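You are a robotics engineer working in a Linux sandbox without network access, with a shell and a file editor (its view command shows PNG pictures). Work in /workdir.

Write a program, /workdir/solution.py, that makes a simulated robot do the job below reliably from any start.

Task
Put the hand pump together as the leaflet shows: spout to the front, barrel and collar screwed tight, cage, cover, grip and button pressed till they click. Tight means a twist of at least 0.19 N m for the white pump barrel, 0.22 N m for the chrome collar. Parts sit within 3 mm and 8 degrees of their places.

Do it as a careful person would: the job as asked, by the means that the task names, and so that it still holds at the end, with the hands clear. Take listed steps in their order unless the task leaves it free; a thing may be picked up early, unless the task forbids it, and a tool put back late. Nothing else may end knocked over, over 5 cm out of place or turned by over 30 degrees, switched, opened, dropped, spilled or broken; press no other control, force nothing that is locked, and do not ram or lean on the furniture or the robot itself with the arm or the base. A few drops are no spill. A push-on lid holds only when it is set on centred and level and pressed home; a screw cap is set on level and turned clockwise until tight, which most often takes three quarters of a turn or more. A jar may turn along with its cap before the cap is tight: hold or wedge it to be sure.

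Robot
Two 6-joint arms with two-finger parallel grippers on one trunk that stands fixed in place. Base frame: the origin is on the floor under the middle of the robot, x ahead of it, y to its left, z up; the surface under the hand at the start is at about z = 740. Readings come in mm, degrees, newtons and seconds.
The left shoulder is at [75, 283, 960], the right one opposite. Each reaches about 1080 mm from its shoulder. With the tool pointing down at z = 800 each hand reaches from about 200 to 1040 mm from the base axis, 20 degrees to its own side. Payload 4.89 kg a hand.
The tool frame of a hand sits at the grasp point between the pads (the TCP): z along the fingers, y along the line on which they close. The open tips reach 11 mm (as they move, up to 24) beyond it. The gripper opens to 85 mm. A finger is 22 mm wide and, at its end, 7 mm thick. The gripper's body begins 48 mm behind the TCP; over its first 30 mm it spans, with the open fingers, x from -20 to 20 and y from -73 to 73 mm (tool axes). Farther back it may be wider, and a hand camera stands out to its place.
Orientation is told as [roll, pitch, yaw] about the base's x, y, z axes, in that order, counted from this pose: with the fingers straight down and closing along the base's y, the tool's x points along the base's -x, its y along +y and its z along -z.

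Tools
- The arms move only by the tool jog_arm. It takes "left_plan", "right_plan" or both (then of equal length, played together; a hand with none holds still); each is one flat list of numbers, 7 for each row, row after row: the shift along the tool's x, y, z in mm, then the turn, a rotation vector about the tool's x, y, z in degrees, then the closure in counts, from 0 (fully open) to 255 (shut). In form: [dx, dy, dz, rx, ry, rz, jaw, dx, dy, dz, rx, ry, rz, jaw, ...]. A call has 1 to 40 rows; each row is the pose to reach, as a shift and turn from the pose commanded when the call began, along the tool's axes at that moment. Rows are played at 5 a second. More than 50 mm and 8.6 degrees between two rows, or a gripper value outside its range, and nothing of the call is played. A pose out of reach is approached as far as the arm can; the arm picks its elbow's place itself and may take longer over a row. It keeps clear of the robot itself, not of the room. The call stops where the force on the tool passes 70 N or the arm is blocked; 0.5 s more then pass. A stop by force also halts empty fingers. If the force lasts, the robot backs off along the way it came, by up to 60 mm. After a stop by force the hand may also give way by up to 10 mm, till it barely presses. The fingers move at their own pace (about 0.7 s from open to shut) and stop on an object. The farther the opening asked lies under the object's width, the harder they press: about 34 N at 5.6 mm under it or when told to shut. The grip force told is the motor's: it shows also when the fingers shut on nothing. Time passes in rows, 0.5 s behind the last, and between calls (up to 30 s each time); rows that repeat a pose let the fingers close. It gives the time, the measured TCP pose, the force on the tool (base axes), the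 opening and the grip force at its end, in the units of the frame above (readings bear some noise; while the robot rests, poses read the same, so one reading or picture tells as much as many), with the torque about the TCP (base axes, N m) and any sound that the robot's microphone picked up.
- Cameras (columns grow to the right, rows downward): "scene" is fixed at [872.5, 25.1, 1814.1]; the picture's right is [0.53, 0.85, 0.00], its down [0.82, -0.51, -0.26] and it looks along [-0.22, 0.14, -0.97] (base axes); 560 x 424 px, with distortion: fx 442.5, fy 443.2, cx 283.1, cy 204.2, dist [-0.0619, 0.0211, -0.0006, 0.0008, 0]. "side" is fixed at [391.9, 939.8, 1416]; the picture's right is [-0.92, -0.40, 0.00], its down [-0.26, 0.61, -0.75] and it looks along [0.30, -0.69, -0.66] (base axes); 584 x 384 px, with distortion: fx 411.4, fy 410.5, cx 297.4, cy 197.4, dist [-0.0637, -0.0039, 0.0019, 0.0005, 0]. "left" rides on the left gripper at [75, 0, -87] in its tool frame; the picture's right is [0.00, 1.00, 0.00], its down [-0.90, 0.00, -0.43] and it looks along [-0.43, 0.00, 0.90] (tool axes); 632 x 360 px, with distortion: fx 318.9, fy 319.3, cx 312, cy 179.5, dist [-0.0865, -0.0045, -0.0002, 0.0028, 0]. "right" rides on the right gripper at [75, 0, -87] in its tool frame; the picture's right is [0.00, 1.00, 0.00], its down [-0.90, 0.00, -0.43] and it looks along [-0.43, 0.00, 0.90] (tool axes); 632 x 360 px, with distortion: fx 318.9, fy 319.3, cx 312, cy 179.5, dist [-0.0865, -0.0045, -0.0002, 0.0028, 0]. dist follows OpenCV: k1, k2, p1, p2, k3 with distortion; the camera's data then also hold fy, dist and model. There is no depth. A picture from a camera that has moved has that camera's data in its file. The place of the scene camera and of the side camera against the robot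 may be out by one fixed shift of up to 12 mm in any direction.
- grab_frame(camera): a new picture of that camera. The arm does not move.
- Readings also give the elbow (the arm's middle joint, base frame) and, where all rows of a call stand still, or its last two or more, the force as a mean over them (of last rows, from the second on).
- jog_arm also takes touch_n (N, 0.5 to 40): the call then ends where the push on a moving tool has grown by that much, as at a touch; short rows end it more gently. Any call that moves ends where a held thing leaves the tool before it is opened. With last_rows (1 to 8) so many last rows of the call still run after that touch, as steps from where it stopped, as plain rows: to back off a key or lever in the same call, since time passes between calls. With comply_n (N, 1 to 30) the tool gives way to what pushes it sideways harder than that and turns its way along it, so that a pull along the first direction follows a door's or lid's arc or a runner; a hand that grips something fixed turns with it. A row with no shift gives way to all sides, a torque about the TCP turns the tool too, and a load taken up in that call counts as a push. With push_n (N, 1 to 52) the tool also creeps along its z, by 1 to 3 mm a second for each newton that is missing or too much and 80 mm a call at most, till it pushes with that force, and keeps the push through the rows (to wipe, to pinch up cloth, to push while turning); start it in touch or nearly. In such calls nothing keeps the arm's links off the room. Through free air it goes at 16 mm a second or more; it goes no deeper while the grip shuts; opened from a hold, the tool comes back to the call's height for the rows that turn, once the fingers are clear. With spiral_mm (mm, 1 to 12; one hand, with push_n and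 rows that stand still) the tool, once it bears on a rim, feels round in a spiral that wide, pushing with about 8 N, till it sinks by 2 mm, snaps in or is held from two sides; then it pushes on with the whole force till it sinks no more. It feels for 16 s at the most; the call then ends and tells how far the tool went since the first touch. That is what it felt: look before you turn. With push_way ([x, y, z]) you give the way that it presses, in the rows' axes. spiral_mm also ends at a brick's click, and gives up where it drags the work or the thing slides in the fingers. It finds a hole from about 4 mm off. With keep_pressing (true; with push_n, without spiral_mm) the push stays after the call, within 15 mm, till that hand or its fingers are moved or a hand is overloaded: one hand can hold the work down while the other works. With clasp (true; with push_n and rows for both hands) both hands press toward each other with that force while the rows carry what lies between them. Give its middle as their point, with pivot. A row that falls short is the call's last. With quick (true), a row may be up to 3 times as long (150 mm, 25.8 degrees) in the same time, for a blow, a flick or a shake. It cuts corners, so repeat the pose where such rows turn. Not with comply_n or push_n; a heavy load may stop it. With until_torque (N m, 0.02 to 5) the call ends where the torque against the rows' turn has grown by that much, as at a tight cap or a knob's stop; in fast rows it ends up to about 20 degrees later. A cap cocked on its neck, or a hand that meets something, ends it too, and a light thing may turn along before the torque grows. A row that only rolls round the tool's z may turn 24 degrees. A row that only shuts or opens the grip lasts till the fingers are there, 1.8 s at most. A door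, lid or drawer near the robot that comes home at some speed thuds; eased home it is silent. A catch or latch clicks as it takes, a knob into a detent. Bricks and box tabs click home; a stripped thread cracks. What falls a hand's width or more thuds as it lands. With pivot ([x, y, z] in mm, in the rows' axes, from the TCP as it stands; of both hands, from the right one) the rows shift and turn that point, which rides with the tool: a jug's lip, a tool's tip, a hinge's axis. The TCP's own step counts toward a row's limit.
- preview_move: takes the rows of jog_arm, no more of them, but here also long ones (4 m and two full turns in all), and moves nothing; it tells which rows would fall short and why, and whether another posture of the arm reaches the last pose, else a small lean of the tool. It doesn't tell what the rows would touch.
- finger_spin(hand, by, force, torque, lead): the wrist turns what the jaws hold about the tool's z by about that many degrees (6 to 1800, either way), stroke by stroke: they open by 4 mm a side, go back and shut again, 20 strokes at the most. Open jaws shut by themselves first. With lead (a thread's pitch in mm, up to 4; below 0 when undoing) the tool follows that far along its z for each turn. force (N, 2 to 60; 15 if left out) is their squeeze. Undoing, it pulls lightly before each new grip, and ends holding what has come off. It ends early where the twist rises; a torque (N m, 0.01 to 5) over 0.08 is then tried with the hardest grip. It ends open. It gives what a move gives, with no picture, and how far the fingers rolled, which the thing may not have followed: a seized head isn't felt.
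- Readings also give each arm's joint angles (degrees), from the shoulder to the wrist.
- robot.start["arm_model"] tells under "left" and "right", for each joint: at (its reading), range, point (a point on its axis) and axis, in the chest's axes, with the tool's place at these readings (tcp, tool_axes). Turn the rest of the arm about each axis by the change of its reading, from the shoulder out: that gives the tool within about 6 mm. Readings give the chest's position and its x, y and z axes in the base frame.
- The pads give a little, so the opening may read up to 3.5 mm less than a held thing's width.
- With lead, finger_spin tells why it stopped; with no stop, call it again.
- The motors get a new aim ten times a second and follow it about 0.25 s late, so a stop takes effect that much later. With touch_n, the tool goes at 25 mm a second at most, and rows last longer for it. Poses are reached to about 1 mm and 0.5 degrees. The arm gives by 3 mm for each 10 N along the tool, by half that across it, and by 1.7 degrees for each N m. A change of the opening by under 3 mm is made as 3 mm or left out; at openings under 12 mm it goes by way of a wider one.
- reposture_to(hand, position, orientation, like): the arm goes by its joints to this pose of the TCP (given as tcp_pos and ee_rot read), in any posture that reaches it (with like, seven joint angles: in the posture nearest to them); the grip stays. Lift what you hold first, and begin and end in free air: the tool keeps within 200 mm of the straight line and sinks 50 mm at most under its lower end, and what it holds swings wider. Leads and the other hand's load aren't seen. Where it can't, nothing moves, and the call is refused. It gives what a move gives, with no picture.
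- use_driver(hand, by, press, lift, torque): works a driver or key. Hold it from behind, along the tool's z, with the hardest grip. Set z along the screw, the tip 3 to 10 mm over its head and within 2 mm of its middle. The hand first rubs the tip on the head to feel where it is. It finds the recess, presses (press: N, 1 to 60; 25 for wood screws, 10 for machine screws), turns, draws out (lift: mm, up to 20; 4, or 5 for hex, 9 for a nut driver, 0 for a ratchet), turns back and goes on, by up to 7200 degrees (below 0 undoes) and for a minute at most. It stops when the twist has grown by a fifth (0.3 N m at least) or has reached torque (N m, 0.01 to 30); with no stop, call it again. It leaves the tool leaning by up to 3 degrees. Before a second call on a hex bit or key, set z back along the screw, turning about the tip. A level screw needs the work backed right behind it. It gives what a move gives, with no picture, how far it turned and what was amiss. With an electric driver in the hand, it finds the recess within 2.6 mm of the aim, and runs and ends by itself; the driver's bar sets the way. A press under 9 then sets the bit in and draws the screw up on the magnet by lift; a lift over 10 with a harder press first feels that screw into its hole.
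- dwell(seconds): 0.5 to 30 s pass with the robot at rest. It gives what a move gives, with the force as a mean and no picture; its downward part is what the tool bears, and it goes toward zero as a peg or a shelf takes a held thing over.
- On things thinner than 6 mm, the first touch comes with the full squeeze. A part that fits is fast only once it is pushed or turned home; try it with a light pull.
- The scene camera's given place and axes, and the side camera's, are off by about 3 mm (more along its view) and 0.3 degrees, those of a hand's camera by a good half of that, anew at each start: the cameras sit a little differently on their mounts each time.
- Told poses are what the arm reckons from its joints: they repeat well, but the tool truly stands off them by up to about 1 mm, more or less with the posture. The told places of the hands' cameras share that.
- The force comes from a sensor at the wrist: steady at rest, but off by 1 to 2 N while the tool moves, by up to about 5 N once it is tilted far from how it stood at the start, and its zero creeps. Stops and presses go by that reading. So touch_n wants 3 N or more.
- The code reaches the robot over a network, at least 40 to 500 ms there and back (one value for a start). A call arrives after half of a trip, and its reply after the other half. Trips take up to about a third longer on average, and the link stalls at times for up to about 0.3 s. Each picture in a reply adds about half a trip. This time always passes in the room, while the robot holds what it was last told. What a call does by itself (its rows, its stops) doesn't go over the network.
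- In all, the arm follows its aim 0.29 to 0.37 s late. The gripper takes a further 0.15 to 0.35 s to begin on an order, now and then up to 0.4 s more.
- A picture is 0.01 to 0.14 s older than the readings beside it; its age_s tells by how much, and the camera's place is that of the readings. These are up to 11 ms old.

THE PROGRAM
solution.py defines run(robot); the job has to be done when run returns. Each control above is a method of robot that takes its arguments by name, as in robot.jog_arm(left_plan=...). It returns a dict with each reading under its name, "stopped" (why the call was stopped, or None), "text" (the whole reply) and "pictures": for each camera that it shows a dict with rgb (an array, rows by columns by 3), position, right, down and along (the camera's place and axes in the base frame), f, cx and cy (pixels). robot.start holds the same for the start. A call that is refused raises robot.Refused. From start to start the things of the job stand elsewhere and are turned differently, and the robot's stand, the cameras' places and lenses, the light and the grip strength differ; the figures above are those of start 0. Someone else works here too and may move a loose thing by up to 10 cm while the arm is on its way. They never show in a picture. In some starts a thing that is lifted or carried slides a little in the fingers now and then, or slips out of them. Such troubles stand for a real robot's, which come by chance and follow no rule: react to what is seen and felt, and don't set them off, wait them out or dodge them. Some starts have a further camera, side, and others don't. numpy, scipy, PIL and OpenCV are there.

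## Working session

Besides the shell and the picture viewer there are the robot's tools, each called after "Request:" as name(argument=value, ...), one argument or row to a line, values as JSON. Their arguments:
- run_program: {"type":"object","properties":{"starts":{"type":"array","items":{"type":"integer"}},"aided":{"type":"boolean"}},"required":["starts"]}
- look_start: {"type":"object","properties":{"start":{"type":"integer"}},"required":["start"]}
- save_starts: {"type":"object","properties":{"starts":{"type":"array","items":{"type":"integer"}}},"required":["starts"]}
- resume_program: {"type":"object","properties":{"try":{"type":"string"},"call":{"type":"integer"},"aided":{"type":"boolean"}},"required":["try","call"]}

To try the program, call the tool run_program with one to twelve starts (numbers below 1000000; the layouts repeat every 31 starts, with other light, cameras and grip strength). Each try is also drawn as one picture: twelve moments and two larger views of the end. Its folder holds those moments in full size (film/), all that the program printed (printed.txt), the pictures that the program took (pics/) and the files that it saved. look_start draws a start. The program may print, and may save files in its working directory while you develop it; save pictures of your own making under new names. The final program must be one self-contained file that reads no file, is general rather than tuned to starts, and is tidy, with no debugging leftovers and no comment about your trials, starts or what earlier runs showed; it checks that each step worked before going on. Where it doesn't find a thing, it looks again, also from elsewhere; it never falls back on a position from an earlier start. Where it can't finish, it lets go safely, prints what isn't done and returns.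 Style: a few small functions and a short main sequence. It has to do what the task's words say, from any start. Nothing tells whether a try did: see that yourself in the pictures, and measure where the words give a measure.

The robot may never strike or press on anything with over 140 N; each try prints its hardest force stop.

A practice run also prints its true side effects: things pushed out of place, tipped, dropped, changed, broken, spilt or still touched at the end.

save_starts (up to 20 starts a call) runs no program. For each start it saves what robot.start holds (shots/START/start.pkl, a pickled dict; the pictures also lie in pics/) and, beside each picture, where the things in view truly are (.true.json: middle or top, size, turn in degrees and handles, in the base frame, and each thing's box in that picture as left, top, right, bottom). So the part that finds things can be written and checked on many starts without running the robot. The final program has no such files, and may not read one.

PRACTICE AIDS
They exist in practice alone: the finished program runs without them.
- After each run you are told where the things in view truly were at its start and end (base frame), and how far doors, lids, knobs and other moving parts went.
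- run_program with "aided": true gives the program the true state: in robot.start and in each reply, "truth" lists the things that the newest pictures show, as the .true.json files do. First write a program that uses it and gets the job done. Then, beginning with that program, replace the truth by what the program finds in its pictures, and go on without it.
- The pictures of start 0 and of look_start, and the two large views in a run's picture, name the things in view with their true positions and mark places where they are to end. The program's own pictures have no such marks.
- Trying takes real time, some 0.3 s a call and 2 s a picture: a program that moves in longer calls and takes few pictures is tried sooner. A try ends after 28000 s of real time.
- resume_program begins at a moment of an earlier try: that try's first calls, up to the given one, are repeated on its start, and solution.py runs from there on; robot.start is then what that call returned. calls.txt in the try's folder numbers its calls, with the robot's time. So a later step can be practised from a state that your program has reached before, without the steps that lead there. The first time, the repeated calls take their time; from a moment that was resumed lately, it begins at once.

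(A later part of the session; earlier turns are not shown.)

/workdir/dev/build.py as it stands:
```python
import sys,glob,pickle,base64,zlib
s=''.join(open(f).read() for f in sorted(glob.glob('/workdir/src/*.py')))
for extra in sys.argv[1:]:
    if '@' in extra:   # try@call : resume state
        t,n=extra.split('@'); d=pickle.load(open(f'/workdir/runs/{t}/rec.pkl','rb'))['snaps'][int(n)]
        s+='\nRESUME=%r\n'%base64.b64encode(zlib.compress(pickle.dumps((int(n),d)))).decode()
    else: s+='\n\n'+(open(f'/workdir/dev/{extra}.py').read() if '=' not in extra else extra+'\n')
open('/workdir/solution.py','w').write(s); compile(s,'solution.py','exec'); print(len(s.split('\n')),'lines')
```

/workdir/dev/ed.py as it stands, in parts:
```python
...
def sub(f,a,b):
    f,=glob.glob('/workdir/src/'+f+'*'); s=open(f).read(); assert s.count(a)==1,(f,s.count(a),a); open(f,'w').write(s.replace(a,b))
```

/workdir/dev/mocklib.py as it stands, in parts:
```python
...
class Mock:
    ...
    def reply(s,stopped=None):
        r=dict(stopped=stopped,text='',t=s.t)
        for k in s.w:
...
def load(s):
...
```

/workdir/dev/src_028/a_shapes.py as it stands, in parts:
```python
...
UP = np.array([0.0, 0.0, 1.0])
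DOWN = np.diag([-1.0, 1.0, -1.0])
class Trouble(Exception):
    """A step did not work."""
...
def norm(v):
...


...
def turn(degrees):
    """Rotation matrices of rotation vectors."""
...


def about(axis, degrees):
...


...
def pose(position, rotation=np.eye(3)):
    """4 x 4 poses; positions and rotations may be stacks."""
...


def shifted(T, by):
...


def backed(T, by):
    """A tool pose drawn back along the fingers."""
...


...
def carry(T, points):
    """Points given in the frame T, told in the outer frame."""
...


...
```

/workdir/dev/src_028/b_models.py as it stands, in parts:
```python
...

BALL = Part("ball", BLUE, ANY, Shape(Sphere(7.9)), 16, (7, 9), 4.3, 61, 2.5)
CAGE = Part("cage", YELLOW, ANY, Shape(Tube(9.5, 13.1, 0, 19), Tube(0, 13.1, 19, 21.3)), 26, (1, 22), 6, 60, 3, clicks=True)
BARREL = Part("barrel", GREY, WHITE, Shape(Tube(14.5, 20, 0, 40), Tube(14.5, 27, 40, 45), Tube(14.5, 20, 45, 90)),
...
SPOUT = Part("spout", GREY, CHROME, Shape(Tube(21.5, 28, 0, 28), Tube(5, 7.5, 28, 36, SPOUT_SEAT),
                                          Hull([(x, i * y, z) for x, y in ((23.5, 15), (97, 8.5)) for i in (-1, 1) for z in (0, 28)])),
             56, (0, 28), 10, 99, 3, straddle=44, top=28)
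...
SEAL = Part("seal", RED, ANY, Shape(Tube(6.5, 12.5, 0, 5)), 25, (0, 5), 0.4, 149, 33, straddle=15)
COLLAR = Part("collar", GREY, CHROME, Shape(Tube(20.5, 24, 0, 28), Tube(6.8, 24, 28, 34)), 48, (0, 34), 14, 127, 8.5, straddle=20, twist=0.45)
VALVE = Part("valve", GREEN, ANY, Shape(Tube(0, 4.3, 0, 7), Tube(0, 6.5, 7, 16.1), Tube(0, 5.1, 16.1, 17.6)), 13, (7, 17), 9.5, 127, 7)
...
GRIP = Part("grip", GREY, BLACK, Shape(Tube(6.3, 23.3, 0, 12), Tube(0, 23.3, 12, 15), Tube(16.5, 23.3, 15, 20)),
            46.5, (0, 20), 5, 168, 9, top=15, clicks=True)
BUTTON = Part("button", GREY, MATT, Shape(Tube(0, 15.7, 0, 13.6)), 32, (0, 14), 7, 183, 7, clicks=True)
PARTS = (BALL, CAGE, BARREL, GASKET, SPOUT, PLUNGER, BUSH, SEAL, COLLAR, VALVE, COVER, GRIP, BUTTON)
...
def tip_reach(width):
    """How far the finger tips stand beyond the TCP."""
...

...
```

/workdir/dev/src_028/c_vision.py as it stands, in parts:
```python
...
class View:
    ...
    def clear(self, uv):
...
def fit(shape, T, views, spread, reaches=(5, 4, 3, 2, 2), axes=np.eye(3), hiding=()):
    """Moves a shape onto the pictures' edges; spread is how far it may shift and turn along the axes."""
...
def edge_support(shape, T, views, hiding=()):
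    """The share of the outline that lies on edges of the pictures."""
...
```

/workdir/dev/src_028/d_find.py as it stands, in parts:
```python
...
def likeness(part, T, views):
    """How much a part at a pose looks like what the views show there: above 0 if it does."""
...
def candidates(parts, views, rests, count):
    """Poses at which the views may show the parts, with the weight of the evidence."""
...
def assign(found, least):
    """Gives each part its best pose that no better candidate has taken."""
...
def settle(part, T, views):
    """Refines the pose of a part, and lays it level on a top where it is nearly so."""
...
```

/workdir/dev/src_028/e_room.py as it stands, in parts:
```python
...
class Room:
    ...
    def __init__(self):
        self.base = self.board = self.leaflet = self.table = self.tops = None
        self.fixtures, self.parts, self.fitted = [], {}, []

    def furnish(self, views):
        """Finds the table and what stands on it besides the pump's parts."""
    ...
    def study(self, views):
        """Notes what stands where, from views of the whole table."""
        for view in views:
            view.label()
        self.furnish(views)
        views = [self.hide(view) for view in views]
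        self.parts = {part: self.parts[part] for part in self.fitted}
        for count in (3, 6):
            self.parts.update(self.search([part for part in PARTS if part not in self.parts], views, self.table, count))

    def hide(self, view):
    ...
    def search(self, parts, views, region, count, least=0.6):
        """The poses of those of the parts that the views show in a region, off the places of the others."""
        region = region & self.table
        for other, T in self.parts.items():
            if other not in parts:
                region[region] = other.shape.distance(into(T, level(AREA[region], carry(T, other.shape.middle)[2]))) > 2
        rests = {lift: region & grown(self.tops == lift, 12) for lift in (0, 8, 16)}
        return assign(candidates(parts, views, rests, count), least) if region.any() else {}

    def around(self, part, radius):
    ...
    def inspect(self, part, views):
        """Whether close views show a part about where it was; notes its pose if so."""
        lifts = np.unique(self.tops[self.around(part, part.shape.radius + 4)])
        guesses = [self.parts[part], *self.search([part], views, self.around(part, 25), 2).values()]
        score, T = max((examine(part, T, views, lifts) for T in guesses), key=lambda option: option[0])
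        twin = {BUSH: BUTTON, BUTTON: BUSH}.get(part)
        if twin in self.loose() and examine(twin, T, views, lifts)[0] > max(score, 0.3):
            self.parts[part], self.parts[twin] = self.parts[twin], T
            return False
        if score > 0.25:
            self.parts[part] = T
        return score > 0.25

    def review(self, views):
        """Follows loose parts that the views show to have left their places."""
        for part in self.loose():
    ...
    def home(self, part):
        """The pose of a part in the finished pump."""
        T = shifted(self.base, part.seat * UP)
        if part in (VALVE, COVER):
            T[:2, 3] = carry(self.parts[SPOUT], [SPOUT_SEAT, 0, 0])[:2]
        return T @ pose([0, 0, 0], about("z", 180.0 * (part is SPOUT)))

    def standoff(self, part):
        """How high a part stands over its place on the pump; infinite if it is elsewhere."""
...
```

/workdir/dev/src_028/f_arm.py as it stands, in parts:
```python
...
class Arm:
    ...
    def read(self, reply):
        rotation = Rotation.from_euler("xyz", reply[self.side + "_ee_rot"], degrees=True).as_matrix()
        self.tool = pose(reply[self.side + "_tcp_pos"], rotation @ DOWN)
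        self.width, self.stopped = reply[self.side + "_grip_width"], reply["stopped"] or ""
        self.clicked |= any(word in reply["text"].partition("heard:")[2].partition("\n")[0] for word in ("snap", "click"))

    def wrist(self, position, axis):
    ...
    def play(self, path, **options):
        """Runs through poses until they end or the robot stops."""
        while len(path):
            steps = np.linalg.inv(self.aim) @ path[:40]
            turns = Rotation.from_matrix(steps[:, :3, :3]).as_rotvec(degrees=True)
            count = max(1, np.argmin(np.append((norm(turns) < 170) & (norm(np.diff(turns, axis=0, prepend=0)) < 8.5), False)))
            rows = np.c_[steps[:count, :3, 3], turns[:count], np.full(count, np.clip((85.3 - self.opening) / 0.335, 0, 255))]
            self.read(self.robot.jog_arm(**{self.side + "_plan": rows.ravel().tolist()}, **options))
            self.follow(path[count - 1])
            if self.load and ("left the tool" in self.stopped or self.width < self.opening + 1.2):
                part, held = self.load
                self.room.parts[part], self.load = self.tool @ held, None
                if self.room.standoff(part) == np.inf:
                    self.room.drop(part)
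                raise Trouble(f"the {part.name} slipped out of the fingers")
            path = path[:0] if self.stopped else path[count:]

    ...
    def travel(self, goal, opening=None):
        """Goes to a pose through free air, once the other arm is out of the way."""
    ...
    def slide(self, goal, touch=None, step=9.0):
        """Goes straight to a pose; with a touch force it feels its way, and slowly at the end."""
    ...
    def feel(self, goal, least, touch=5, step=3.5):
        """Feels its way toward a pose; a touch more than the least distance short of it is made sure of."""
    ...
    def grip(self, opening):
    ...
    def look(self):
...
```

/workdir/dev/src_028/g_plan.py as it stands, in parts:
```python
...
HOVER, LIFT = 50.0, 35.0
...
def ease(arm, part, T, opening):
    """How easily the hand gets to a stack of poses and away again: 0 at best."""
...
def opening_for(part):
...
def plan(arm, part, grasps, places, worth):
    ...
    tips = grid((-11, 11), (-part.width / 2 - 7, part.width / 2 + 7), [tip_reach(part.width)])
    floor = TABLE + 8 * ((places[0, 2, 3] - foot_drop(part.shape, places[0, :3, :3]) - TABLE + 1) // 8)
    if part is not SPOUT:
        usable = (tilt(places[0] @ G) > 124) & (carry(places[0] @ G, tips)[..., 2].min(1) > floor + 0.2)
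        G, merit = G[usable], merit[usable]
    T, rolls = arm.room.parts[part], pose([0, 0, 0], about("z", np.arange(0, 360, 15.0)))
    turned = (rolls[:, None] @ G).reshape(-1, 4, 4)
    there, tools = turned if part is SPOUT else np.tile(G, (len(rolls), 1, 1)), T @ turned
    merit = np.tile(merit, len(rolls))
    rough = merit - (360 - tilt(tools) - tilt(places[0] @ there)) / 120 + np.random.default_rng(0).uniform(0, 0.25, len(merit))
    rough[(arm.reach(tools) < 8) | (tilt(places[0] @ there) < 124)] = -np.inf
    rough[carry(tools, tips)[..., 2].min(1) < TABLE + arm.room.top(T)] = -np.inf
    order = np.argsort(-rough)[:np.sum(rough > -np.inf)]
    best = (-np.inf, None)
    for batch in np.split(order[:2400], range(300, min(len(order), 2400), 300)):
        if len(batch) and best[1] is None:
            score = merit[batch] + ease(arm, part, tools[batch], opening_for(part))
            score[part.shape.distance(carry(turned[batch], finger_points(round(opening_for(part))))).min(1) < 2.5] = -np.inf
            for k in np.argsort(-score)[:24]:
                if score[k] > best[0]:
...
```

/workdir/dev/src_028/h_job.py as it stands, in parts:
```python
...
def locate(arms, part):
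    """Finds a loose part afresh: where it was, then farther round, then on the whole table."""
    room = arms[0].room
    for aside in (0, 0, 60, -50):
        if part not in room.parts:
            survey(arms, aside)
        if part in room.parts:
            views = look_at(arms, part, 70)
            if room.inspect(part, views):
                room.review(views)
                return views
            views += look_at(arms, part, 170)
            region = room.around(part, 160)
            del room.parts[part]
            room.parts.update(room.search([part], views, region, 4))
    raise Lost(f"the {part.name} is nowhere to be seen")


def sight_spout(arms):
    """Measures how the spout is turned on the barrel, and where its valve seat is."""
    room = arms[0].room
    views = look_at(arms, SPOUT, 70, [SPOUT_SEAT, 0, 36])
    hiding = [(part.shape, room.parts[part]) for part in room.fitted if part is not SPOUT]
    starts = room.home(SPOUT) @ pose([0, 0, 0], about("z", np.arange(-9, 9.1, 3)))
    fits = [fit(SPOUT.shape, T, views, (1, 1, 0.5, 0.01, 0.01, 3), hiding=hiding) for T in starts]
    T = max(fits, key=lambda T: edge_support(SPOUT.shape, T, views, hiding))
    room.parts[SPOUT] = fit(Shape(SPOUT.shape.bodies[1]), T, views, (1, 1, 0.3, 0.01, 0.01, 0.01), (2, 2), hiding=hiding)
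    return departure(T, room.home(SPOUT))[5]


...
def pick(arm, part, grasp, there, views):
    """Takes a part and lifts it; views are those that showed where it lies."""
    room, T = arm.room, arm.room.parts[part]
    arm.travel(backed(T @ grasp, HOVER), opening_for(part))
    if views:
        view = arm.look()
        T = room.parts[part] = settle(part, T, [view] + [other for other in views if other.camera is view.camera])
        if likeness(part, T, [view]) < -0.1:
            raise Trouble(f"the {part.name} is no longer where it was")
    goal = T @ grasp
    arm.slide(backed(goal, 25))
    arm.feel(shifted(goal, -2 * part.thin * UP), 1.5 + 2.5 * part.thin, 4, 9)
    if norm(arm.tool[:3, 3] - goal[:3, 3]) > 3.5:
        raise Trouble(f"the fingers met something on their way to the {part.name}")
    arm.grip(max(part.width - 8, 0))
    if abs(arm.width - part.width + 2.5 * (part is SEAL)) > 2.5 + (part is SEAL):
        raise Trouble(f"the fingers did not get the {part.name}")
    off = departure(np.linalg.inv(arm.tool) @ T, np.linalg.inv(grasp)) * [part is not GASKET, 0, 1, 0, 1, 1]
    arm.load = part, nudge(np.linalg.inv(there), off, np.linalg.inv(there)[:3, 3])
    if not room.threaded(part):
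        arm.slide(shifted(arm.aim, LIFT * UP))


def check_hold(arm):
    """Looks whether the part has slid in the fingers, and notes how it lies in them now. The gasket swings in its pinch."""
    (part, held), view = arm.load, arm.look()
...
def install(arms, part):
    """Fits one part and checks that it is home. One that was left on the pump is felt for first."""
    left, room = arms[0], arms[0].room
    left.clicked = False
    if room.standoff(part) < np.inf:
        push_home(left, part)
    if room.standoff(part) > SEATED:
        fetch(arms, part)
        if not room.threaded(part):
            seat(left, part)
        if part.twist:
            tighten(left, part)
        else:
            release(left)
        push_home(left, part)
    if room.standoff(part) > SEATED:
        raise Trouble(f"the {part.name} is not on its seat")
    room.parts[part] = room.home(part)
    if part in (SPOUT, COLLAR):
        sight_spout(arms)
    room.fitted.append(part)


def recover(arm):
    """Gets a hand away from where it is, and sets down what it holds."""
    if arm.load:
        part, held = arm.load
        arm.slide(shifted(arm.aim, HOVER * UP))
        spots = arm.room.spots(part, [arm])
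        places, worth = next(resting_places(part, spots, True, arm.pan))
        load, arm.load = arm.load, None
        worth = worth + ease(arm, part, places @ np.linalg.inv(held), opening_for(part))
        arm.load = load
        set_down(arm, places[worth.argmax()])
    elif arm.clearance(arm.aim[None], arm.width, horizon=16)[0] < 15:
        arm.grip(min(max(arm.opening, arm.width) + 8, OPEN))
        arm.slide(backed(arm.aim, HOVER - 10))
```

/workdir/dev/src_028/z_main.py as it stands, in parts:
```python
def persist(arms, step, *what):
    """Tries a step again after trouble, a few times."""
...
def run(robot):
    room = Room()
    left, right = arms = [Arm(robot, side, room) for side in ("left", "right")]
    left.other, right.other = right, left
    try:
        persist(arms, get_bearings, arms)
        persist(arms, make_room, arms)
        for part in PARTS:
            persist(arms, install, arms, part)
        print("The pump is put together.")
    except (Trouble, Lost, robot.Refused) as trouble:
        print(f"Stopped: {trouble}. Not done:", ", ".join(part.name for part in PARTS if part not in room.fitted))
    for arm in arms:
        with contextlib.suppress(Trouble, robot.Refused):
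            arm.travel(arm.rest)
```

View /tmp/s.png

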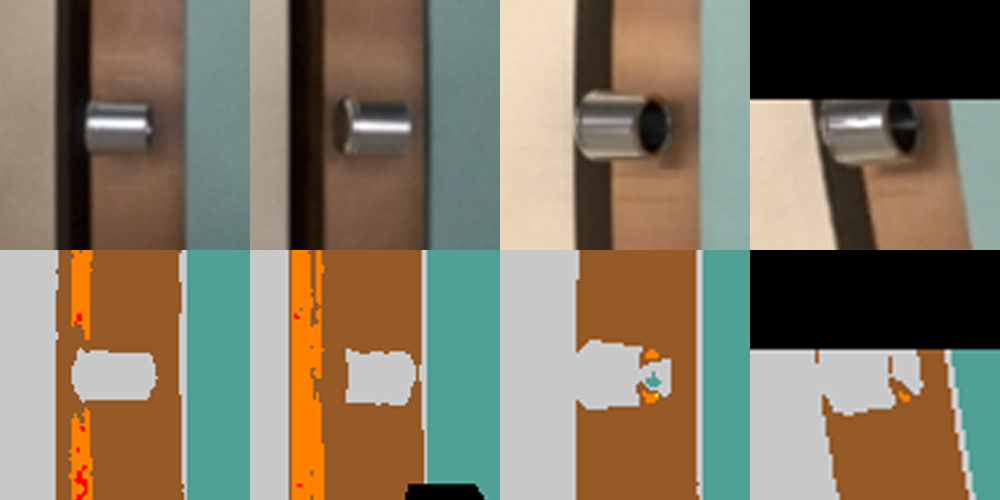

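```bash
cd /workdir; cat > /tmp/a.py <<'EOF'
import pickle,glob,re,sys
for run in sorted(glob.glob(f'/workdir/runs/{sys.argv[1]}*')):
    d=pickle.load(open(run+'/rec.pkl','rb')); log=open(run+'/log.txt').read()
    m=re.search(r'\[(\d+) \d+s\] PUSHED barrel',log)
    if not m: continue
    n0=int(m[1]); seq=[]
    for e in d['views']:
        if e['n']>n0:
            t=e['truth']; x=tuple(round(t[k]['yaw']) if k in t and t[k]['centre'][2]>800 else None for k in ('barrel','spout','collar'))
            if not seq or seq[-1][1]!=x: seq.append((e['n'],x))
    print(run[-8:],seq)
EOF
python3 /tmp/a.py 028; grep -h ' fin ' runs/028_start*/log.txt | cut -c1-330 | sed 's/{.*}//'
```

```text
8_start0 [(142, (168, None, None)), (197, (168, -90, None)), (309, (168, -90, -75)), (320, (168, -92, -89))]
8_start1 [(149, (-76, None, None)), (185, (-76, -90, None)), (379, (-76, -90, -83)), (390, (-75, -90, -96))]
8_start2 [(145, (-109, None, None)), (189, (-110, None, None)), (202, (-110, -90, None)), (352, (-110, -90, -67)), (363, (-109, -91, -79))]
8_start3 [(123, (-101, None, None)), (159, (-101, -90, None)), (242, (-101, -91, None)), (312, (-101, -91, -98)), (323, (-101, -92, -106))]
8_start7 [(142, (-80, None, None)), (178, (-80, -90, None)), (298, (-80, -90, 120)), (309, (-78, -89, 112))]
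[134 403s]      . fin l 0  [744.  229.1 875.4] [  -0.5    0.8 -160.1] F [ 0.1 -0.7  0.1] w 58.1 0.1  fingers rolled: 1060.0
[135 426s]      . fin l 0  [744.  229.1 875.8] [ 0.3 -0.1  0.6] F [-0.8 -0.4  0.7] w 58.3 0.1 the twist at the wrist rose to the torque asked for fingers rolled: 8.0
[312 920s]      . fin l 0  [744.  229.3 902.8] [  -0.2   -0.2 -159.8] F [ 0.2 -0.9  0.7] w 69.7 0.0  fingers rolled: 1060.0
[313 945s]      . fin l 0  [743.9 229.2 903.1] [ 0.   0.1 45.2] F [ 0.1 -0.7  1. ] w 68.9 0.1 the twist at the wrist rose to the torque asked for fingers rolled: 33.0
[141 386s]      . fin l 0  [793.6 179.9 876.6] [   0.5   -0.6 -159.7] F [ 0.3 -0.7  0. ] w 58.0 0.1  fingers rolled: 1060.0
[142 410s]      . fin l 0  [793.1 179.6 877. ] [-0.1  0.1 -2.6] F [-0.2 -0.6  0.1] w 58.0 0.1 the twist at the wrist rose to the torque asked for fingers rolled: 8.0
[382 1040s]      . fin l 0  [793.7 179.9 904.7] [   0.8   -0.6 -159.7] F [-0.2  0.7 -0.1] w 70.5 0.1  fingers rolled: 1060.0
[383 1065s]      . fin l 0  [794.1 180.1 905.4] [-0.4  0.7 39.2] F [-0.5 -0.3  0.3] w 70.5 0.1 the twist at the wrist rose to the torque asked for fingers rolled: 27.0
[137 382s]      . fin l 0  [793.4  80.2 875.9] [   0.     0.1 -170.5] F [0.7 0.2 0.2] w 58.1 0.0  fingers rolled: 1070.0
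[138 405s]      . fin l 0  [794.   80.  876.4] [ 0.   0.4 -3.9] F [ 0.6  0.3 -0.4] w 58.8 0.0 the twist at the wrist rose to the torque asked for fingers rolled: 0.0
[355 977s]      . fin l 0  [795.   80.4 903.1] [   0.5   -0.8 -170.4] F [ 0.7  0.  -0.2] w 70.3 0.0  fingers rolled: 1070.0
[356 1001s]      . fin l 0  [795.1  80.1 903.5] [ -0.3   0.5 -12.2] F [ 0.8 -0.3 -1. ] w 70.3 0.0 the twist at the wrist rose to the torque asked for fingers rolled: 9.0
[115 325s]      . fin l 0  [843.7 180.1 875.3] [   0.3   -0.5 -159.5] F [ 0.  -0.2  0.3] w 58.1 0.0  fingers rolled: 1060.0
[116 349s]      . fin l 0  [843.7 180.1 875.6] [-0.1  0.1  0.5] F [-0.2 -0.3 -0.8] w 58.3 0.1 the twist at the wrist rose to the torque asked for fingers rolled: 7.0
[315 873s]      . fin l 0  [844.3 180.3 903.8] [  -0.4   -1.  -159.4] F [0.  0.7 0. ] w 70.4 0.0  fingers rolled: 1060.0
[316 898s]      . fin l 0  [844.3 180.5 903.3] [ 0.4  0.3 46.3] F [0.4 0.1 0.1] w 70.8 0.1 the twist at the wrist rose to the torque asked for fingers rolled: 27.0
[134 367s]      . fin l 0  [744.8  79.6 874.8] [   0.1    0.1 -170.5] F [ 0.7  0.1 -0.6] w 58.0 0.1  fingers rolled: 1070.0
[135 390s]      . fin l 0  [745.3  79.4 875.1] [ 0.1  0.3 -6.3] F [ 0.7  0.5 -0.3] w 58.0 0.0 the twist at the wrist rose to the torque asked for fingers rolled: 9.0
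[301 848s]      . fin l 0  [744.   79.2 904.1] [  -0.2   -0.1 -170.4] F [-0.1 -0.2 -0.5] w 70.8 0.0  fingers rolled: 1070.0
[302 873s]      . fin l 0  [744.1  79.4 904.8] [  0.    0.3 -22.2] F [-0.4  0.2 -0.4] w 70.8 0.1 the twist at the wrist rose to the torque asked for fingers rolled: 23.0
```

```bash
cd /workdir; cat dev/ed.py; cat > /tmp/e.py <<'EOF'
import sys; sys.path[:0]=['/workdir/dev']
from ed import sub
# constants
sub('b_','''46.5, (0, 20), 5, 168, 9, top=15, clicks=True)''','''46.5, (0, 20), 5, 168, 9, top=14, clicks=True)''')
sub('b_','''32, (0, 14), 7, 183, 7, clicks=True)''','''32, (0, 14), 7, 182.2, 7, clicks=True)''')
sub('b_','''16, (7, 9), 4.3, 61, 2.5)''','''16, (7, 9), 4.3, 61, 2.5, top=15.5)''')
sub('b_','''26, (1, 22), 6, 60, 3, clicks=True)''','''26, (1, 22), 6, 60, 3, top=21.6, clicks=True)''')
# holding by force
sub('f_','''        self.width, self.stopped = reply[self.side + "_grip_width"], reply["stopped"] or ""
''','''        self.width, self.stopped = reply[self.side + "_grip_width"], reply["stopped"] or ""
        self.holds = self.width > 2 and reply[self.side + "_grasp_force"] > 3
''')
sub('f_','''("left the tool" in self.stopped or self.width < self.opening + 1.2)''','''("left the tool" in self.stopped or not self.holds)''')
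# doubts and spurned grasps
sub('e_','''        self.fixtures, self.parts, self.fitted = [], {}, []
''','''        self.fixtures, self.parts, self.fitted = [], {}, []
        self.false_leads, self.failed_grasps = [], []
''')
sub('e_','''        for count in (3, 6):
            self.parts.update(self.search([part for part in PARTS if part not in self.parts], views, self.table, count))
''','''        for count, least in ((3, 0.6), (6, 0)):
            self.parts.update(self.search([part for part in PARTS if part not in self.parts], views, self.table, count, least))
''')
sub('e_','''        return assign(candidates(parts, views, rests, count), least) if region.any() else {}
''','''        found = candidates(parts, views, rests, count) if parts and region.any() else []
        return assign([(score - self.doubt(part, T), part, T) for score, part, T in found], least)

    def doubt(self, part, T):
        """How much it speaks against a pose that a close look has failed to find the part there."""
        return 0.5 * sum(other is part and norm(carry(T, part.shape.middle) - place) < 20 for other, place in self.false_leads)
''')
sub('e_','''        if score > 0.25:
            self.parts[part] = T
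        return score > 0.25
''','''        if score > 0.25:
            self.parts[part] = T
        else:
            self.false_leads.append((part, carry(self.parts[part], part.shape.middle)))
        return score > 0.25
''')
sub('h_','''    for aside in (0, 0, 60, -50):''','''    for aside in (0, 0, 60, -50, 30, -25):''')
sub('g_','''    merit = np.tile(merit, len(rolls))
''','''    merit = np.tile(merit, len(rolls))
    for failed in arm.room.failed_grasps:
        merit = merit - 0.3 * (norm((tools - failed)[:, :3, :3].reshape(-1, 9)) < 0.5)
''')
sub('h_','''    arm.travel(backed(T @ grasp, HOVER), opening_for(part))
    if views:
        view = arm.look()
        T = room.parts[part] = settle(part, T, [view] + [other for other in views if other.camera is view.camera])
        if likeness(part, T, [view]) < -0.1:
            raise Trouble(f"the {part.name} is no longer where it was")
''','''    room.failed_grasps.append(T @ grasp)
    arm.travel(backed(T @ grasp, HOVER), opening_for(part))
    if views:
        views = [arm.look()] + [view for view in views if view.camera is arm.camera]
        T = fit(part.shape, T, views, (2, 2, 0.01, 0.01, 0.01, 2), (4, 3, 2, 2))
        if edge_support(part.shape, T, views[:1]) < 0.32:
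            raise Trouble(f"the {part.name} is no longer where it was")
''')
sub('h_','''    if abs(arm.width - part.width + 2.5 * (part is SEAL)) > 2.5 + (part is SEAL):''','''    if not arm.holds or not -2.5 - 4.7 * (part is SEAL) < arm.width - part.width < 2.5:''')
sub('h_','''        arm.slide(shifted(arm.aim, LIFT * UP))


def check_hold''','''        arm.slide(shifted(arm.aim, LIFT * UP))
    room.failed_grasps.clear()


def check_hold''')
# click is remembered until the part is done
sub('h_','''    left.clicked = False
    if room.standoff(part) < np.inf:''','''    if room.standoff(part) < np.inf:''')
sub('h_','''    room.parts[part] = room.home(part)
    if part in (SPOUT, COLLAR):
        sight_spout(arms)
    room.fitted.append(part)
''','''    if part.clicks and not left.clicked:
        raise Trouble(f"the {part.name} has not clicked")
    room.parts[part], left.clicked = room.home(part), False
    room.fitted.append(part)
''')
sub('z_','''            persist(arms, install, arms, part)
''','''            if part in (COLLAR, VALVE):
                persist(arms, true_spout, arms)
            persist(arms, install, arms, part)
''')
sub('h_','''    starts = room.home(SPOUT) @ pose([0, 0, 0], about("z", np.arange(-9, 9.1, 3)))''','''    starts = room.home(SPOUT) @ pose([0, 0, 0], about("z", np.arange(-21, 21.1, 3)))''')
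sub('h_','''def recover(arm):''','''def true_spout(arms):
    """Turns the spout back to the front if it has strayed, as long as the collar leaves it free to turn."""
    left, room = arms[0], arms[0].room
    for _ in range(4):
        if abs(sight_spout(arms)) < 2 or COLLAR in room.fitted:
            return
        grasps = pose([82, 0, 14 + tip_reach(20)], about("z", [0.0, 180]) @ DOWN)
        grasp = grasps[np.argmax(ease(left, SPOUT, room.parts[SPOUT] @ grasps, 34))]
        left.travel(backed(room.parts[SPOUT] @ grasp, HOVER), 34)
        left.feel(room.parts[SPOUT] @ grasp, 2)
        left.grip(18)
        left.slide(room.home(SPOUT) @ grasp)
        left.grip(34)
        left.slide(backed(left.aim, HOVER))
    raise Trouble("the spout does not point to the front")


def recover(arm):''')
sub('e_','''        return T @ pose([0, 0, 0], about("z", 180.0 * (part is SPOUT)))''','''        return T @ pose([0, 0, 0], about("z", 180.7 * (part is SPOUT)))''')
EOF
python3 /tmp/e.py; python3 dev/build.py debug; cat dev/mock.py | head -80
```

```text
import glob
def sub(f,a,b):
    f,=glob.glob('/workdir/src/'+f+'*'); s=open(f).read(); assert s.count(a)==1,(f,s.count(a),a); open(f,'w').write(s.replace(a,b))
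1694 lines
exec(open('/workdir/dev/mocklib.py').read())
for s in (range(int(sys.argv[1]),31,2) if len(sys.argv)==2 else map(int,sys.argv[2:])):
    t0=time.time(); room,robot,arms=setup(s)
    out=[]; LOGS.clear(); make_room(arms); out+=["EARLY:"+",".join(LOGS)]*bool(LOGS)
    for p in PARTS:
        LOGS.clear(); T0=room.parts[p]
        try: install(arms,p)
        except Trouble as e:
            LOGS.append(f'!!{e} in {[f.name for f in traceback.extract_tb(e.__traceback__)][2:-2]} {T0[:3,3]} t{tilt(T0):.0f}'); room.parts[p]=room.home(p); room.fitted.append(p)
            for a in arms: a.load=None; a.aim=a.tool=robot.T[a.side]=a.rest.copy(); robot.hold[a.side]=0
        if len(LOGS)>1 or '!!' in LOGS[0]: out.append(p.name+':'+','.join(x for x in LOGS if x!="l0/0"))
    print(s,f'{robot.t:.0f}s cpu{time.time()-t0:.0f}',*out,flush=True)
```

Request:
run_program(
  starts=[8,9,10,11,12,13,14,15,16,17,18,19],
  aided=true,
)

```text
start 8: the program ran to its end; ended at 1378 s after 484 calls; force stops 0; side effects: none; picture: runs/029_start8/film.png
truly, at the start (base frame, mm): blue valve ball middle [562.0, 364.0, 748.0], turned 91.0 degrees; black gasket middle [603.0, 150.0, 742.0], turned -16.0 degrees; chrome spout middle [723.0, 587.0, 758.0], turned -176.0 degrees; green outlet valve middle [920.0, 67.0, 749.0], turned -168.0 degrees; orange plunger middle [578.0, 67.0, 789.0], turned 22.0 degrees; grey guide bush middle [880.0, 187.0, 748.0], turned -36.0 degrees; red rod seal middle [934.0, 20.0, 742.0], turned -71.0 degrees; yellow ball cage middle [639.0, -5.0, 759.0], turned -90.0 degrees; white pump barrel middle [702.0, 359.0, 767.0], turned -151.0 degrees; chrome valve cover middle [713.0, -156.0, 751.0], turned -166.0 degrees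; chrome collar middle [774.0, 70.0, 765.0], turned -90.0 degrees; black ribbed grip middle [671.0, 445.0, 750.0], turned -86.0 degrees; grey grip button middle [779.0, -10.0, 763.0], turned -90.0 degrees; small draining board middle [744.0, -5.0, 750.0], turned -90.0 degrees; hand pump leaflet middle [889.0, 489.0, 873.0], turned -91.0 degrees
truly, at the end (base frame, mm): blue valve ball middle [744.0, 230.0, 809.0], turned 88.0 degrees; black gasket middle [744.0, 231.0, 837.0], turned -11.0 degrees; chrome spout middle [710.0, 230.0, 857.0], turned -91.0 degrees; orange plunger middle [745.0, 230.0, 871.0], turned 43.0 degrees; grey guide bush middle [744.0, 230.0, 881.0], turned -23.0 degrees; red rod seal middle [745.0, 230.0, 892.0], turned -74.0 degrees; yellow ball cage middle [744.0, 230.0, 811.0], turned -63.0 degrees; white pump barrel middle [744.0, 230.0, 835.0], turned -7.0 degrees; chrome valve cover middle [688.0, 230.0, 879.0], turned -134.0 degrees; chrome collar middle [744.0, 230.0, 884.0], turned -92.0 degrees; black ribbed grip middle [745.0, 230.0, 918.0], turned -106.0 degrees; grey grip button middle [745.0, 230.0, 929.0], turned -75.0 degrees; white hose elbow middle [689.0, 749.0, 769.0], turned -90.0 degrees; red outlet valve middle [629.0, 795.0, 758.0], turned -90.0 degrees; hand pump leaflet middle [889.0, 489.0, 873.0], turned -91.0 degrees; green pressure sensor middle [754.0, 760.0, 762.0], turned -90.0 degrees
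the seal slipped out of the fingers
The pump is put together.

start 9: the program ran to its end; ended at 1413 s after 486 calls; force stops 0; side effects: none; picture: runs/029_start9/film.png
truly, at the start (base frame, mm): blue valve ball middle [621.0, 207.0, 748.0], turned -108.0 degrees; black gasket middle [986.0, -140.0, 742.0], turned 33.0 degrees; chrome spout middle [729.0, 502.0, 758.0], turned -86.0 degrees; green outlet valve middle [700.0, -204.0, 749.0], turned -90.0 degrees; orange plunger middle [721.0, 151.0, 750.0], turned 22.0 degrees; grey guide bush middle [627.0, -53.0, 748.0], turned 20.0 degrees; red rod seal middle [835.0, -98.0, 750.0], turned 90.0 degrees; yellow ball cage middle [718.0, -29.0, 759.0], turned 7.0 degrees; white pump barrel middle [698.0, 236.0, 785.0], turned -115.0 degrees; chrome valve cover middle [754.0, -198.0, 752.0], turned 175.0 degrees; chrome collar middle [833.0, 26.0, 765.0], turned -91.0 degrees; black ribbed grip middle [756.0, 374.0, 750.0], turned -102.0 degrees; grey grip button middle [822.0, -49.0, 763.0], turned -31.0 degrees; small draining board middle [801.0, -48.0, 750.0], turned -91.0 degrees
truly, at the end (base frame, mm): blue valve ball middle [794.0, 180.0, 809.0], turned -96.0 degrees; black gasket middle [794.0, 180.0, 837.0], turned 67.0 degrees; chrome spout middle [760.0, 182.0, 857.0], turned -95.0 degrees; green outlet valve middle [739.0, 184.0, 876.0], turned -56.0 degrees; orange plunger middle [794.0, 180.0, 871.0], turned 61.0 degrees; grey guide bush middle [794.0, 180.0, 881.0], turned 44.0 degrees; red rod seal middle [794.0, 180.0, 892.0], turned 110.0 degrees; yellow ball cage middle [794.0, 180.0, 811.0], turned 31.0 degrees; white pump barrel middle [794.0, 180.0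, 835.0], turned -119.0 degrees; chrome valve cover middle [739.0, 184.0, 879.0], turned 38.0 degrees; chrome collar middle [794.0, 180.0, 884.0], turned -91.0 degrees; black ribbed grip middle [794.0, 180.0, 918.0], turned -111.0 degrees; grey grip button middle [794.0, 180.0, 929.0], turned -2.0 degrees; white hose elbow middle [739.0, 699.0, 769.0], turned -90.0 degrees; brass thumb nut middle [739.0, 775.0, 755.0], turned -90.0 degrees; green pressure sensor middle [804.0, 710.0, 762.0], turned -90.0 degrees
The pump is put together.

start 10: the program ran to its end; ended at 1180 s after 387 calls; force stops 0; side effects: hp plunger on the floor; picture: runs/029_start10/film.png
truly, at the start (base frame, mm): blue valve ball middle [568.0, -115.0, 748.0], turned 170.0 degrees; black gasket middle [922.0, 22.0, 742.0], turned -88.0 degrees; chrome spout middle [642.0, 398.0, 758.0], turned -159.0 degrees; green outlet valve middle [609.0, 41.0, 749.0], turned 24.0 degrees; orange plunger middle [806.0, -193.0, 797.0], turned 36.0 degrees; grey guide bush middle [651.0, -300.0, 748.0], turned -152.0 degrees; red rod seal middle [689.0, 55.0, 742.0], turned -65.0 degrees; yellow ball cage middle [650.0, -138.0, 759.0], turned -89.0 degrees; white pump barrel middle [712.0, 263.0, 767.0], turned 125.0 degrees; chrome valve cover middle [725.0, -160.0, 759.0], turned 128.0 degrees; chrome collar middle [791.0, -41.0, 765.0], turned 172.0 degrees; black ribbed grip middle [618.0, 276.0, 750.0], turned -89.0 degrees; grey grip button middle [790.0, -140.0, 763.0], turned -89.0 degrees; small draining board middle [755.0, -136.0, 750.0], turned -89.0 degrees
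truly, at the end (base frame, mm): blue valve ball middle [744.0, 80.0, 809.0], turned -151.0 degrees; black gasket middle [744.0, 80.0, 837.0], turned -99.0 degrees; chrome spout middle [709.0, 80.0, 857.0], turned -90.0 degrees; green outlet valve middle [741.0, 408.0, 749.0], turned 33.0 degrees; orange plunger middle [437.0, 128.0, 10.0], turned -143.0 degrees; grey guide bush middle [651.0, -300.0, 748.0], turned -152.0 degrees; red rod seal middle [738.0, 472.0, 742.0], turned -66.0 degrees; yellow ball cage middle [744.0, 80.0, 811.0], turned -59.0 degrees; white pump barrel middle [744.0, 80.0, 835.0], turned 178.0 degrees; chrome valve cover middle [725.0, -160.0, 759.0], turned 128.0 degrees; chrome collar middle [791.0, -41.0, 765.0], turned 172.0 degrees; black ribbed grip middle [618.0, 276.0, 750.0], turned -89.0 degrees; grey grip button middle [790.0, -140.0, 763.0], turned -89.0 degrees; red outlet valve middle [629.0, 645.0, 758.0], turned -90.0 degrees; white hose elbow middle [689.0, 600.0, 769.0], turned -90.0 degrees; blue inlet valve middle [629.0, 700.0, 758.0], turned -90.0 degrees
the plunger slipped out of the fingers
Stopped: the plunger is nowhere to be seen. Not done: plunger, bush, seal, collar, valve, cover, grip, button

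start 11: the simulator could not run this start; take another

start 12: the program ran to its end; ended at 1749 s after 579 calls; force stops 0; side effects: none; picture: runs/029_start12/film.png
truly, at the start (base frame, mm): blue valve ball middle [682.0, -208.0, 756.0], turned -176.0 degrees; black gasket middle [886.0, -81.0, 754.0], turned -147.0 degrees; chrome spout middle [713.0, 417.0, 758.0], turned -38.0 degrees; green outlet valve middle [624.0, -73.0, 757.0], turned 65.0 degrees; orange plunger middle [997.0, -92.0, 789.0], turned -69.0 degrees; grey guide bush middle [877.0, 124.0, 748.0], turned -164.0 degrees; red rod seal middle [797.0, 38.0, 747.0], turned -73.0 degrees; yellow ball cage middle [664.0, -92.0, 759.0], turned -92.0 degrees; white pump barrel middle [665.0, 231.0, 785.0], turned -90.0 degrees; chrome valve cover middle [731.0, -174.0, 759.0], turned -92.0 degrees; chrome collar middle [801.0, -21.0, 765.0], turned -92.0 degrees; black ribbed grip middle [736.0, 286.0, 750.0], turned 88.0 degrees; grey grip button middle [804.0, -101.0, 763.0], turned -92.0 degrees; small draining board middle [769.0, -95.0, 750.0], turned -92.0 degrees; hand pump leaflet middle [938.0, 370.0, 873.0], turned -90.0 degrees
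truly, at the end (base frame, mm): blue valve ball middle [794.0, 130.0, 809.0], turned -143.0 degrees; black gasket middle [794.0, 131.0, 837.0], turned -166.0 degrees; chrome spout middle [760.0, 131.0, 857.0], turned -92.0 degrees; green outlet valve middle [739.0, 132.0, 876.0], turned 96.0 degrees; orange plunger middle [795.0, 130.0, 871.0], turned -45.0 degrees; grey guide bush middle [794.0, 130.0, 881.0], turned -96.0 degrees; red rod seal middle [794.0, 130.0, 892.0], turned -115.0 degrees; yellow ball cage middle [794.0, 130.0, 811.0], turned -65.0 degrees; white pump barrel middle [794.0, 130.0, 835.0], turned -85.0 degrees; chrome valve cover middle [738.0, 132.0, 879.0], turned 24.0 degrees; chrome collar middle [794.0, 130.0, 884.0], turned -88.0 degrees; black ribbed grip middle [795.0, 130.0, 918.0], turned 76.0 degrees; grey grip button middle [795.0, 130.0, 929.0], turned -59.0 degrees; red outlet valve middle [679.0, 695.0, 758.0], turned -90.0 degrees; white hose elbow middle [739.0, 650.0, 769.0], turned -90.0 degrees; blue inlet valve middle [679.0, 750.0, 758.0], turned -90.0 degrees
the fingers met something on their way to the seal
the fingers met something on their way to the seal
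the fingers met something on their way to the seal
the fingers met something on their way to the seal
the cover slipped out of the fingers
The pump is put together.

start 13: the program ran to its end; ended at 1502 s after 510 calls; force stops 0; side effects: none; picture: runs/029_start13/film.png
truly, at the start (base frame, mm): blue valve ball middle [606.0, 240.0, 748.0], turned 56.0 degrees; black gasket middle [962.0, -133.0, 742.0], turned 116.0 degrees; chrome spout middle [715.0, 514.0, 758.0], turned -48.0 degrees; green outlet valve middle [1007.0, 36.0, 749.0], turned 173.0 degrees; orange plunger middle [956.0, 161.0, 789.0], turned 160.0 degrees; grey guide bush middle [832.0, -141.0, 756.0], turned -36.0 degrees; red rod seal middle [624.0, 157.0, 742.0], turned 145.0 degrees; yellow ball cage middle [672.0, -34.0, 759.0], turned -88.0 degrees; white pump barrel middle [706.0, 272.0, 785.0], turned -67.0 degrees; chrome valve cover middle [738.0, -181.0, 752.0], turned -178.0 degrees; chrome collar middle [803.0, 47.0, 765.0], turned -88.0 degrees; black ribbed grip middle [719.0, 360.0, 750.0], turned -146.0 degrees; grey grip button middle [812.0, -33.0, 763.0], turned -88.0 degrees; small draining board middle [777.0, -29.0, 750.0], turned -88.0 degrees
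truly, at the end (base frame, mm): blue valve ball middle [794.0, 180.0, 809.0], turned 62.0 degrees; black gasket middle [794.0, 181.0, 837.0], turned 137.0 degrees; chrome spout middle [760.0, 181.0, 857.0], turned -92.0 degrees; green outlet valve middle [739.0, 182.0, 876.0], turned -159.0 degrees; orange plunger middle [795.0, 180.0, 871.0], turned 151.0 degrees; grey guide bush middle [794.0, 180.0, 881.0], turned -15.0 degrees; red rod seal middle [794.0, 180.0, 892.0], turned 164.0 degrees; yellow ball cage middle [794.0, 180.0, 811.0], turned -8.0 degrees; white pump barrel middle [794.0, 180.0, 835.0], turned -73.0 degrees; chrome valve cover middle [738.0, 181.0, 879.0], turned 6.0 degrees; chrome collar middle [794.0, 180.0, 884.0], turned -73.0 degrees; black ribbed grip middle [795.0, 180.0, 918.0], turned -156.0 degrees; grey grip button middle [795.0, 180.0, 929.0], turned -70.0 degrees; red outlet valve middle [679.0, 745.0, 758.0], turned -90.0 degrees; white hose elbow middle [739.0, 699.0, 769.0], turned -90.0 degrees; blue inlet valve middle [679.0, 800.0, 758.0], turned -90.0 degrees
the fingers did not get the cage
The pump is put together.

start 14: the program ran to its end; ended at 853 s after 322 calls; force stops 0; side effects: none; picture: runs/029_start14/film.png
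truly, at the start (base frame, mm): blue valve ball middle [713.0, 216.0, 748.0], turned 96.0 degrees; black gasket middle [868.0, -74.0, 750.0], turned 15.0 degrees; chrome spout middle [790.0, 589.0, 758.0], turned 85.0 degrees; green outlet valve middle [673.0, 131.0, 749.0], turned 54.0 degrees; orange plunger middle [1046.0, 129.0, 789.0], turned -133.0 degrees; grey guide bush middle [934.0, 20.0, 756.0], turned 16.0 degrees; red rod seal middle [1007.0, 262.0, 742.0], turned -40.0 degrees; yellow ball cage middle [739.0, 45.0, 759.0], turned -90.0 degrees; white pump barrel middle [813.0, 481.0, 767.0], turned -146.0 degrees; chrome valve cover middle [801.0, -93.0, 755.0], turned 94.0 degrees; chrome collar middle [874.0, 120.0, 765.0], turned -90.0 degrees; black ribbed grip middle [713.0, 450.0, 750.0], turned -105.0 degrees; grey grip button middle [879.0, 40.0, 763.0], turned -90.0 degrees
truly, at the end (base frame, mm): blue valve ball middle [844.0, 280.0, 809.0], turned 102.0 degrees; black gasket middle [812.0, 348.0, 756.0], turned 87.0 degrees; chrome spout middle [790.0, 589.0, 758.0], turned 85.0 degrees; green outlet valve middle [673.0, 131.0, 749.0], turned 54.0 degrees; orange plunger middle [1046.0, 129.0, 789.0], turned -133.0 degrees; grey guide bush middle [934.0, 20.0, 756.0], turned 16.0 degrees; red rod seal middle [1007.0, 262.0, 742.0], turned -40.0 degrees; yellow ball cage middle [844.0, 280.0, 811.0], turned -76.0 degrees; white pump barrel middle [844.0, 280.0, 835.0], turned -65.0 degrees; chrome valve cover middle [801.0, -93.0, 755.0], turned 94.0 degrees; chrome collar middle [874.0, 120.0, 765.0], turned -90.0 degrees; black ribbed grip middle [713.0, 450.0, 750.0], turned -105.0 degrees; grey grip button middle [879.0, 40.0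, 763.0], turned -90.0 degrees
the gasket is not on its seat
Stopped: the gasket is nowhere to be seen. Not done: gasket, spout, plunger, bush, seal, collar, valve, cover, grip, button

start 15: the program did not end by itself; ended at 320 s after 146 calls; force stops 0; side effects: none; picture: runs/029_start15/film.png
truly, at the start (base frame, mm): blue valve ball middle [710.0, 14.0, 756.0], turned -33.0 degrees; black gasket middle [650.0, 144.0, 742.0], turned -175.0 degrees; chrome spout middle [656.0, 502.0, 758.0], turned -177.0 degrees; green outlet valve middle [728.0, -193.0, 757.0], turned 159.0 degrees; orange plunger middle [888.0, 98.0, 789.0], turned 170.0 degrees; grey guide bush middle [724.0, 92.0, 748.0], turned -139.0 degrees; red rod seal middle [953.0, -252.0, 742.0], turned -117.0 degrees; yellow ball cage middle [698.0, -102.0, 759.0], turned -96.0 degrees; white pump barrel middle [710.0, 261.0, 767.0], turned -127.0 degrees; chrome valve cover middle [776.0, -155.0, 759.0], turned 6.0 degrees; chrome collar middle [828.0, -24.0, 765.0], turned 143.0 degrees; black ribbed grip middle [738.0, 381.0, 750.0], turned 78.0 degrees; grey grip button middle [837.0, -121.0, 763.0], turned -96.0 degrees; small draining board middle [802.0, -112.0, 750.0], turned -96.0 degrees
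truly, at the end (base frame, mm): blue valve ball middle [794.0, 130.0, 809.0], turned -12.0 degrees; black gasket middle [762.0, 522.0, 742.0], turned -154.0 degrees; chrome spout middle [656.0, 502.0, 758.0], turned -177.0 degrees; green outlet valve middle [728.0, -193.0, 757.0], turned 159.0 degrees; orange plunger middle [888.0, 98.0, 789.0], turned 170.0 degrees; grey guide bush middle [659.0, 351.0, 748.0], turned -125.0 degrees; red rod seal middle [953.0, -252.0, 742.0], turned -117.0 degrees; yellow ball cage middle [794.0, 130.0, 811.0], turned -60.0 degrees; white pump barrel middle [710.0, 261.0, 767.0], turned -127.0 degrees; chrome valve cover middle [776.0, -155.0, 759.0], turned 6.0 degrees; chrome collar middle [828.0, -24.0, 765.0], turned 143.0 degrees; black ribbed grip middle [738.0, 381.0, 750.0], turned 78.0 degrees; grey grip button middle [837.0, -121.0, 763.0], turned -96.0 degrees; hand pump leaflet middle [934.0, 394.0, 873.0], turned -87.0 degrees; small draining board middle [802.0, -112.0, 750.0], turned -96.0 degrees; white hose elbow middle [739.0, 650.0, 769.0], turned -90.0 degrees

start 16: the simulator could not run this start; take another

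start 17: the program ran to its end; ended at 1451 s after 492 calls; force stops 0; side effects: none; picture: runs/029_start17/film.png
truly, at the start (base frame, mm): blue valve ball middle [678.0, -111.0, 756.0], turned -20.0 degrees; black gasket middle [628.0, 111.0, 742.0], turned -164.0 degrees; chrome spout middle [670.0, 552.0, 758.0], turned 14.0 degrees; green outlet valve middle [962.0, -87.0, 757.0], turned 62.0 degrees; orange plunger middle [593.0, 15.0, 789.0], turned 171.0 degrees; grey guide bush middle [773.0, -197.0, 748.0], turned -131.0 degrees; red rod seal middle [908.0, -163.0, 747.0], turned -115.0 degrees; yellow ball cage middle [711.0, -9.0, 759.0], turned -142.0 degrees; white pump barrel middle [652.0, 292.0, 767.0], turned -171.0 degrees; chrome valve cover middle [787.0, -103.0, 759.0], turned -92.0 degrees; chrome collar middle [857.0, 50.0, 765.0], turned -92.0 degrees; black ribbed grip middle [668.0, 385.0, 750.0], turned -129.0 degrees; grey grip button middle [859.0, -30.0, 763.0], turned -92.0 degrees; small draining board middle [824.0, -24.0, 750.0], turned -92.0 degrees; hand pump leaflet middle [888.0, 420.0, 873.0], turned -90.0 degrees
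truly, at the end (base frame, mm): blue valve ball middle [744.0, 180.0, 809.0], turned 4.0 degrees; black gasket middle [745.0, 181.0, 837.0], turned -134.0 degrees; chrome spout middle [710.0, 178.0, 857.0], turned -88.0 degrees; green outlet valve middle [688.0, 177.0, 876.0], turned 105.0 degrees; orange plunger middle [745.0, 180.0, 871.0], turned -165.0 degrees; grey guide bush middle [744.0, 179.0, 881.0], turned -109.0 degrees; yellow ball cage middle [744.0, 180.0, 811.0], turned -118.0 degrees; white pump barrel middle [744.0, 180.0, 835.0], turned -17.0 degrees; chrome valve cover middle [688.0, 178.0, 879.0], turned -73.0 degrees; chrome collar middle [744.0, 180.0, 884.0], turned -84.0 degrees; black ribbed grip middle [745.0, 180.0, 918.0], turned -141.0 degrees; grey grip button middle [745.0, 180.0, 929.0], turned -93.0 degrees; white hose elbow middle [689.0, 699.0, 769.0], turned -90.0 degrees; red outlet valve middle [629.0, 745.0, 758.0], turned -90.0 degrees; blue inlet valve middle [629.0, 800.0, 758.0], turned -90.0 degrees; green pressure sensor middle [754.0, 710.0, 762.0], turned -90.0 degrees
the fingers met something on their way to the valve
The pump is put together.

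start 18: the simulator could not run this start; take another

start 19: the program ran to its end; ended at 652 s after 228 calls; force stops 0; side effects: none; picture: runs/029_start19/film.png
truly, at the start (base frame, mm): blue valve ball middle [832.0, 150.0, 748.0], turned -52.0 degrees; black gasket middle [705.0, 174.0, 742.0], turned -14.0 degrees; chrome spout middle [687.0, 540.0, 758.0], turned 106.0 degrees; green outlet valve middle [994.0, -121.0, 749.0], turned -113.0 degrees; orange plunger middle [812.0, -155.0, 789.0], turned 156.0 degrees; grey guide bush middle [814.0, -83.0, 756.0], turned 27.0 degrees; red rod seal middle [891.0, -137.0, 748.0], turned 121.0 degrees; yellow ball cage middle [689.0, -5.0, 759.0], turned -90.0 degrees; white pump barrel middle [776.0, 382.0, 785.0], turned -60.0 degrees; chrome valve cover middle [742.0, -66.0, 759.0], turned -99.0 degrees; chrome collar middle [813.0, 82.0, 765.0], turned -67.0 degrees; black ribbed grip middle [670.0, 399.0, 750.0], turned -53.0 degrees; grey grip button middle [829.0, -10.0, 763.0], turned -90.0 degrees; small draining board middle [794.0, -5.0, 750.0], turned -90.0 degrees
truly, at the end (base frame, mm): black gasket middle [793.0, 230.0, 876.0], turned -34.0 degrees; chrome spout middle [687.0, 540.0, 758.0], turned 106.0 degrees; green outlet valve middle [994.0, -121.0, 749.0], turned -113.0 degrees; orange plunger middle [812.0, -155.0, 789.0], turned 156.0 degrees; grey guide bush middle [814.0, -83.0, 756.0], turned 27.0 degrees; red rod seal middle [891.0, -137.0, 748.0], turned 121.0 degrees; yellow ball cage middle [794.0, 230.0, 811.0], turned -67.0 degrees; white pump barrel middle [794.0, 230.0, 835.0], turned -75.0 degrees; chrome valve cover middle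 [742.0, -66.0, 759.0], turned -100.0 degrees; chrome collar middle [813.0, 82.0, 765.0], turned -67.0 degrees; black ribbed grip middle [670.0, 399.0, 750.0], turned -53.0 degrees; grey grip button middle [829.0, -10.0, 763.0], turned -90.0 degrees; white hose elbow middle [739.0, 749.0, 769.0], turned -90.0 degrees; red outlet valve middle [679.0, 795.0, 758.0], turned -90.0 degrees
the fingers did not get the gasket
the gasket is not on its seat
there is no way to take the gasket
there is no way to take the gasket
there is no way to take the gasket
there is no way to take the gasket
Stopped: there is no way to take the gasket. Not done: gasket, spout, plunger, bush, seal, collar, valve, cover, grip, button
```

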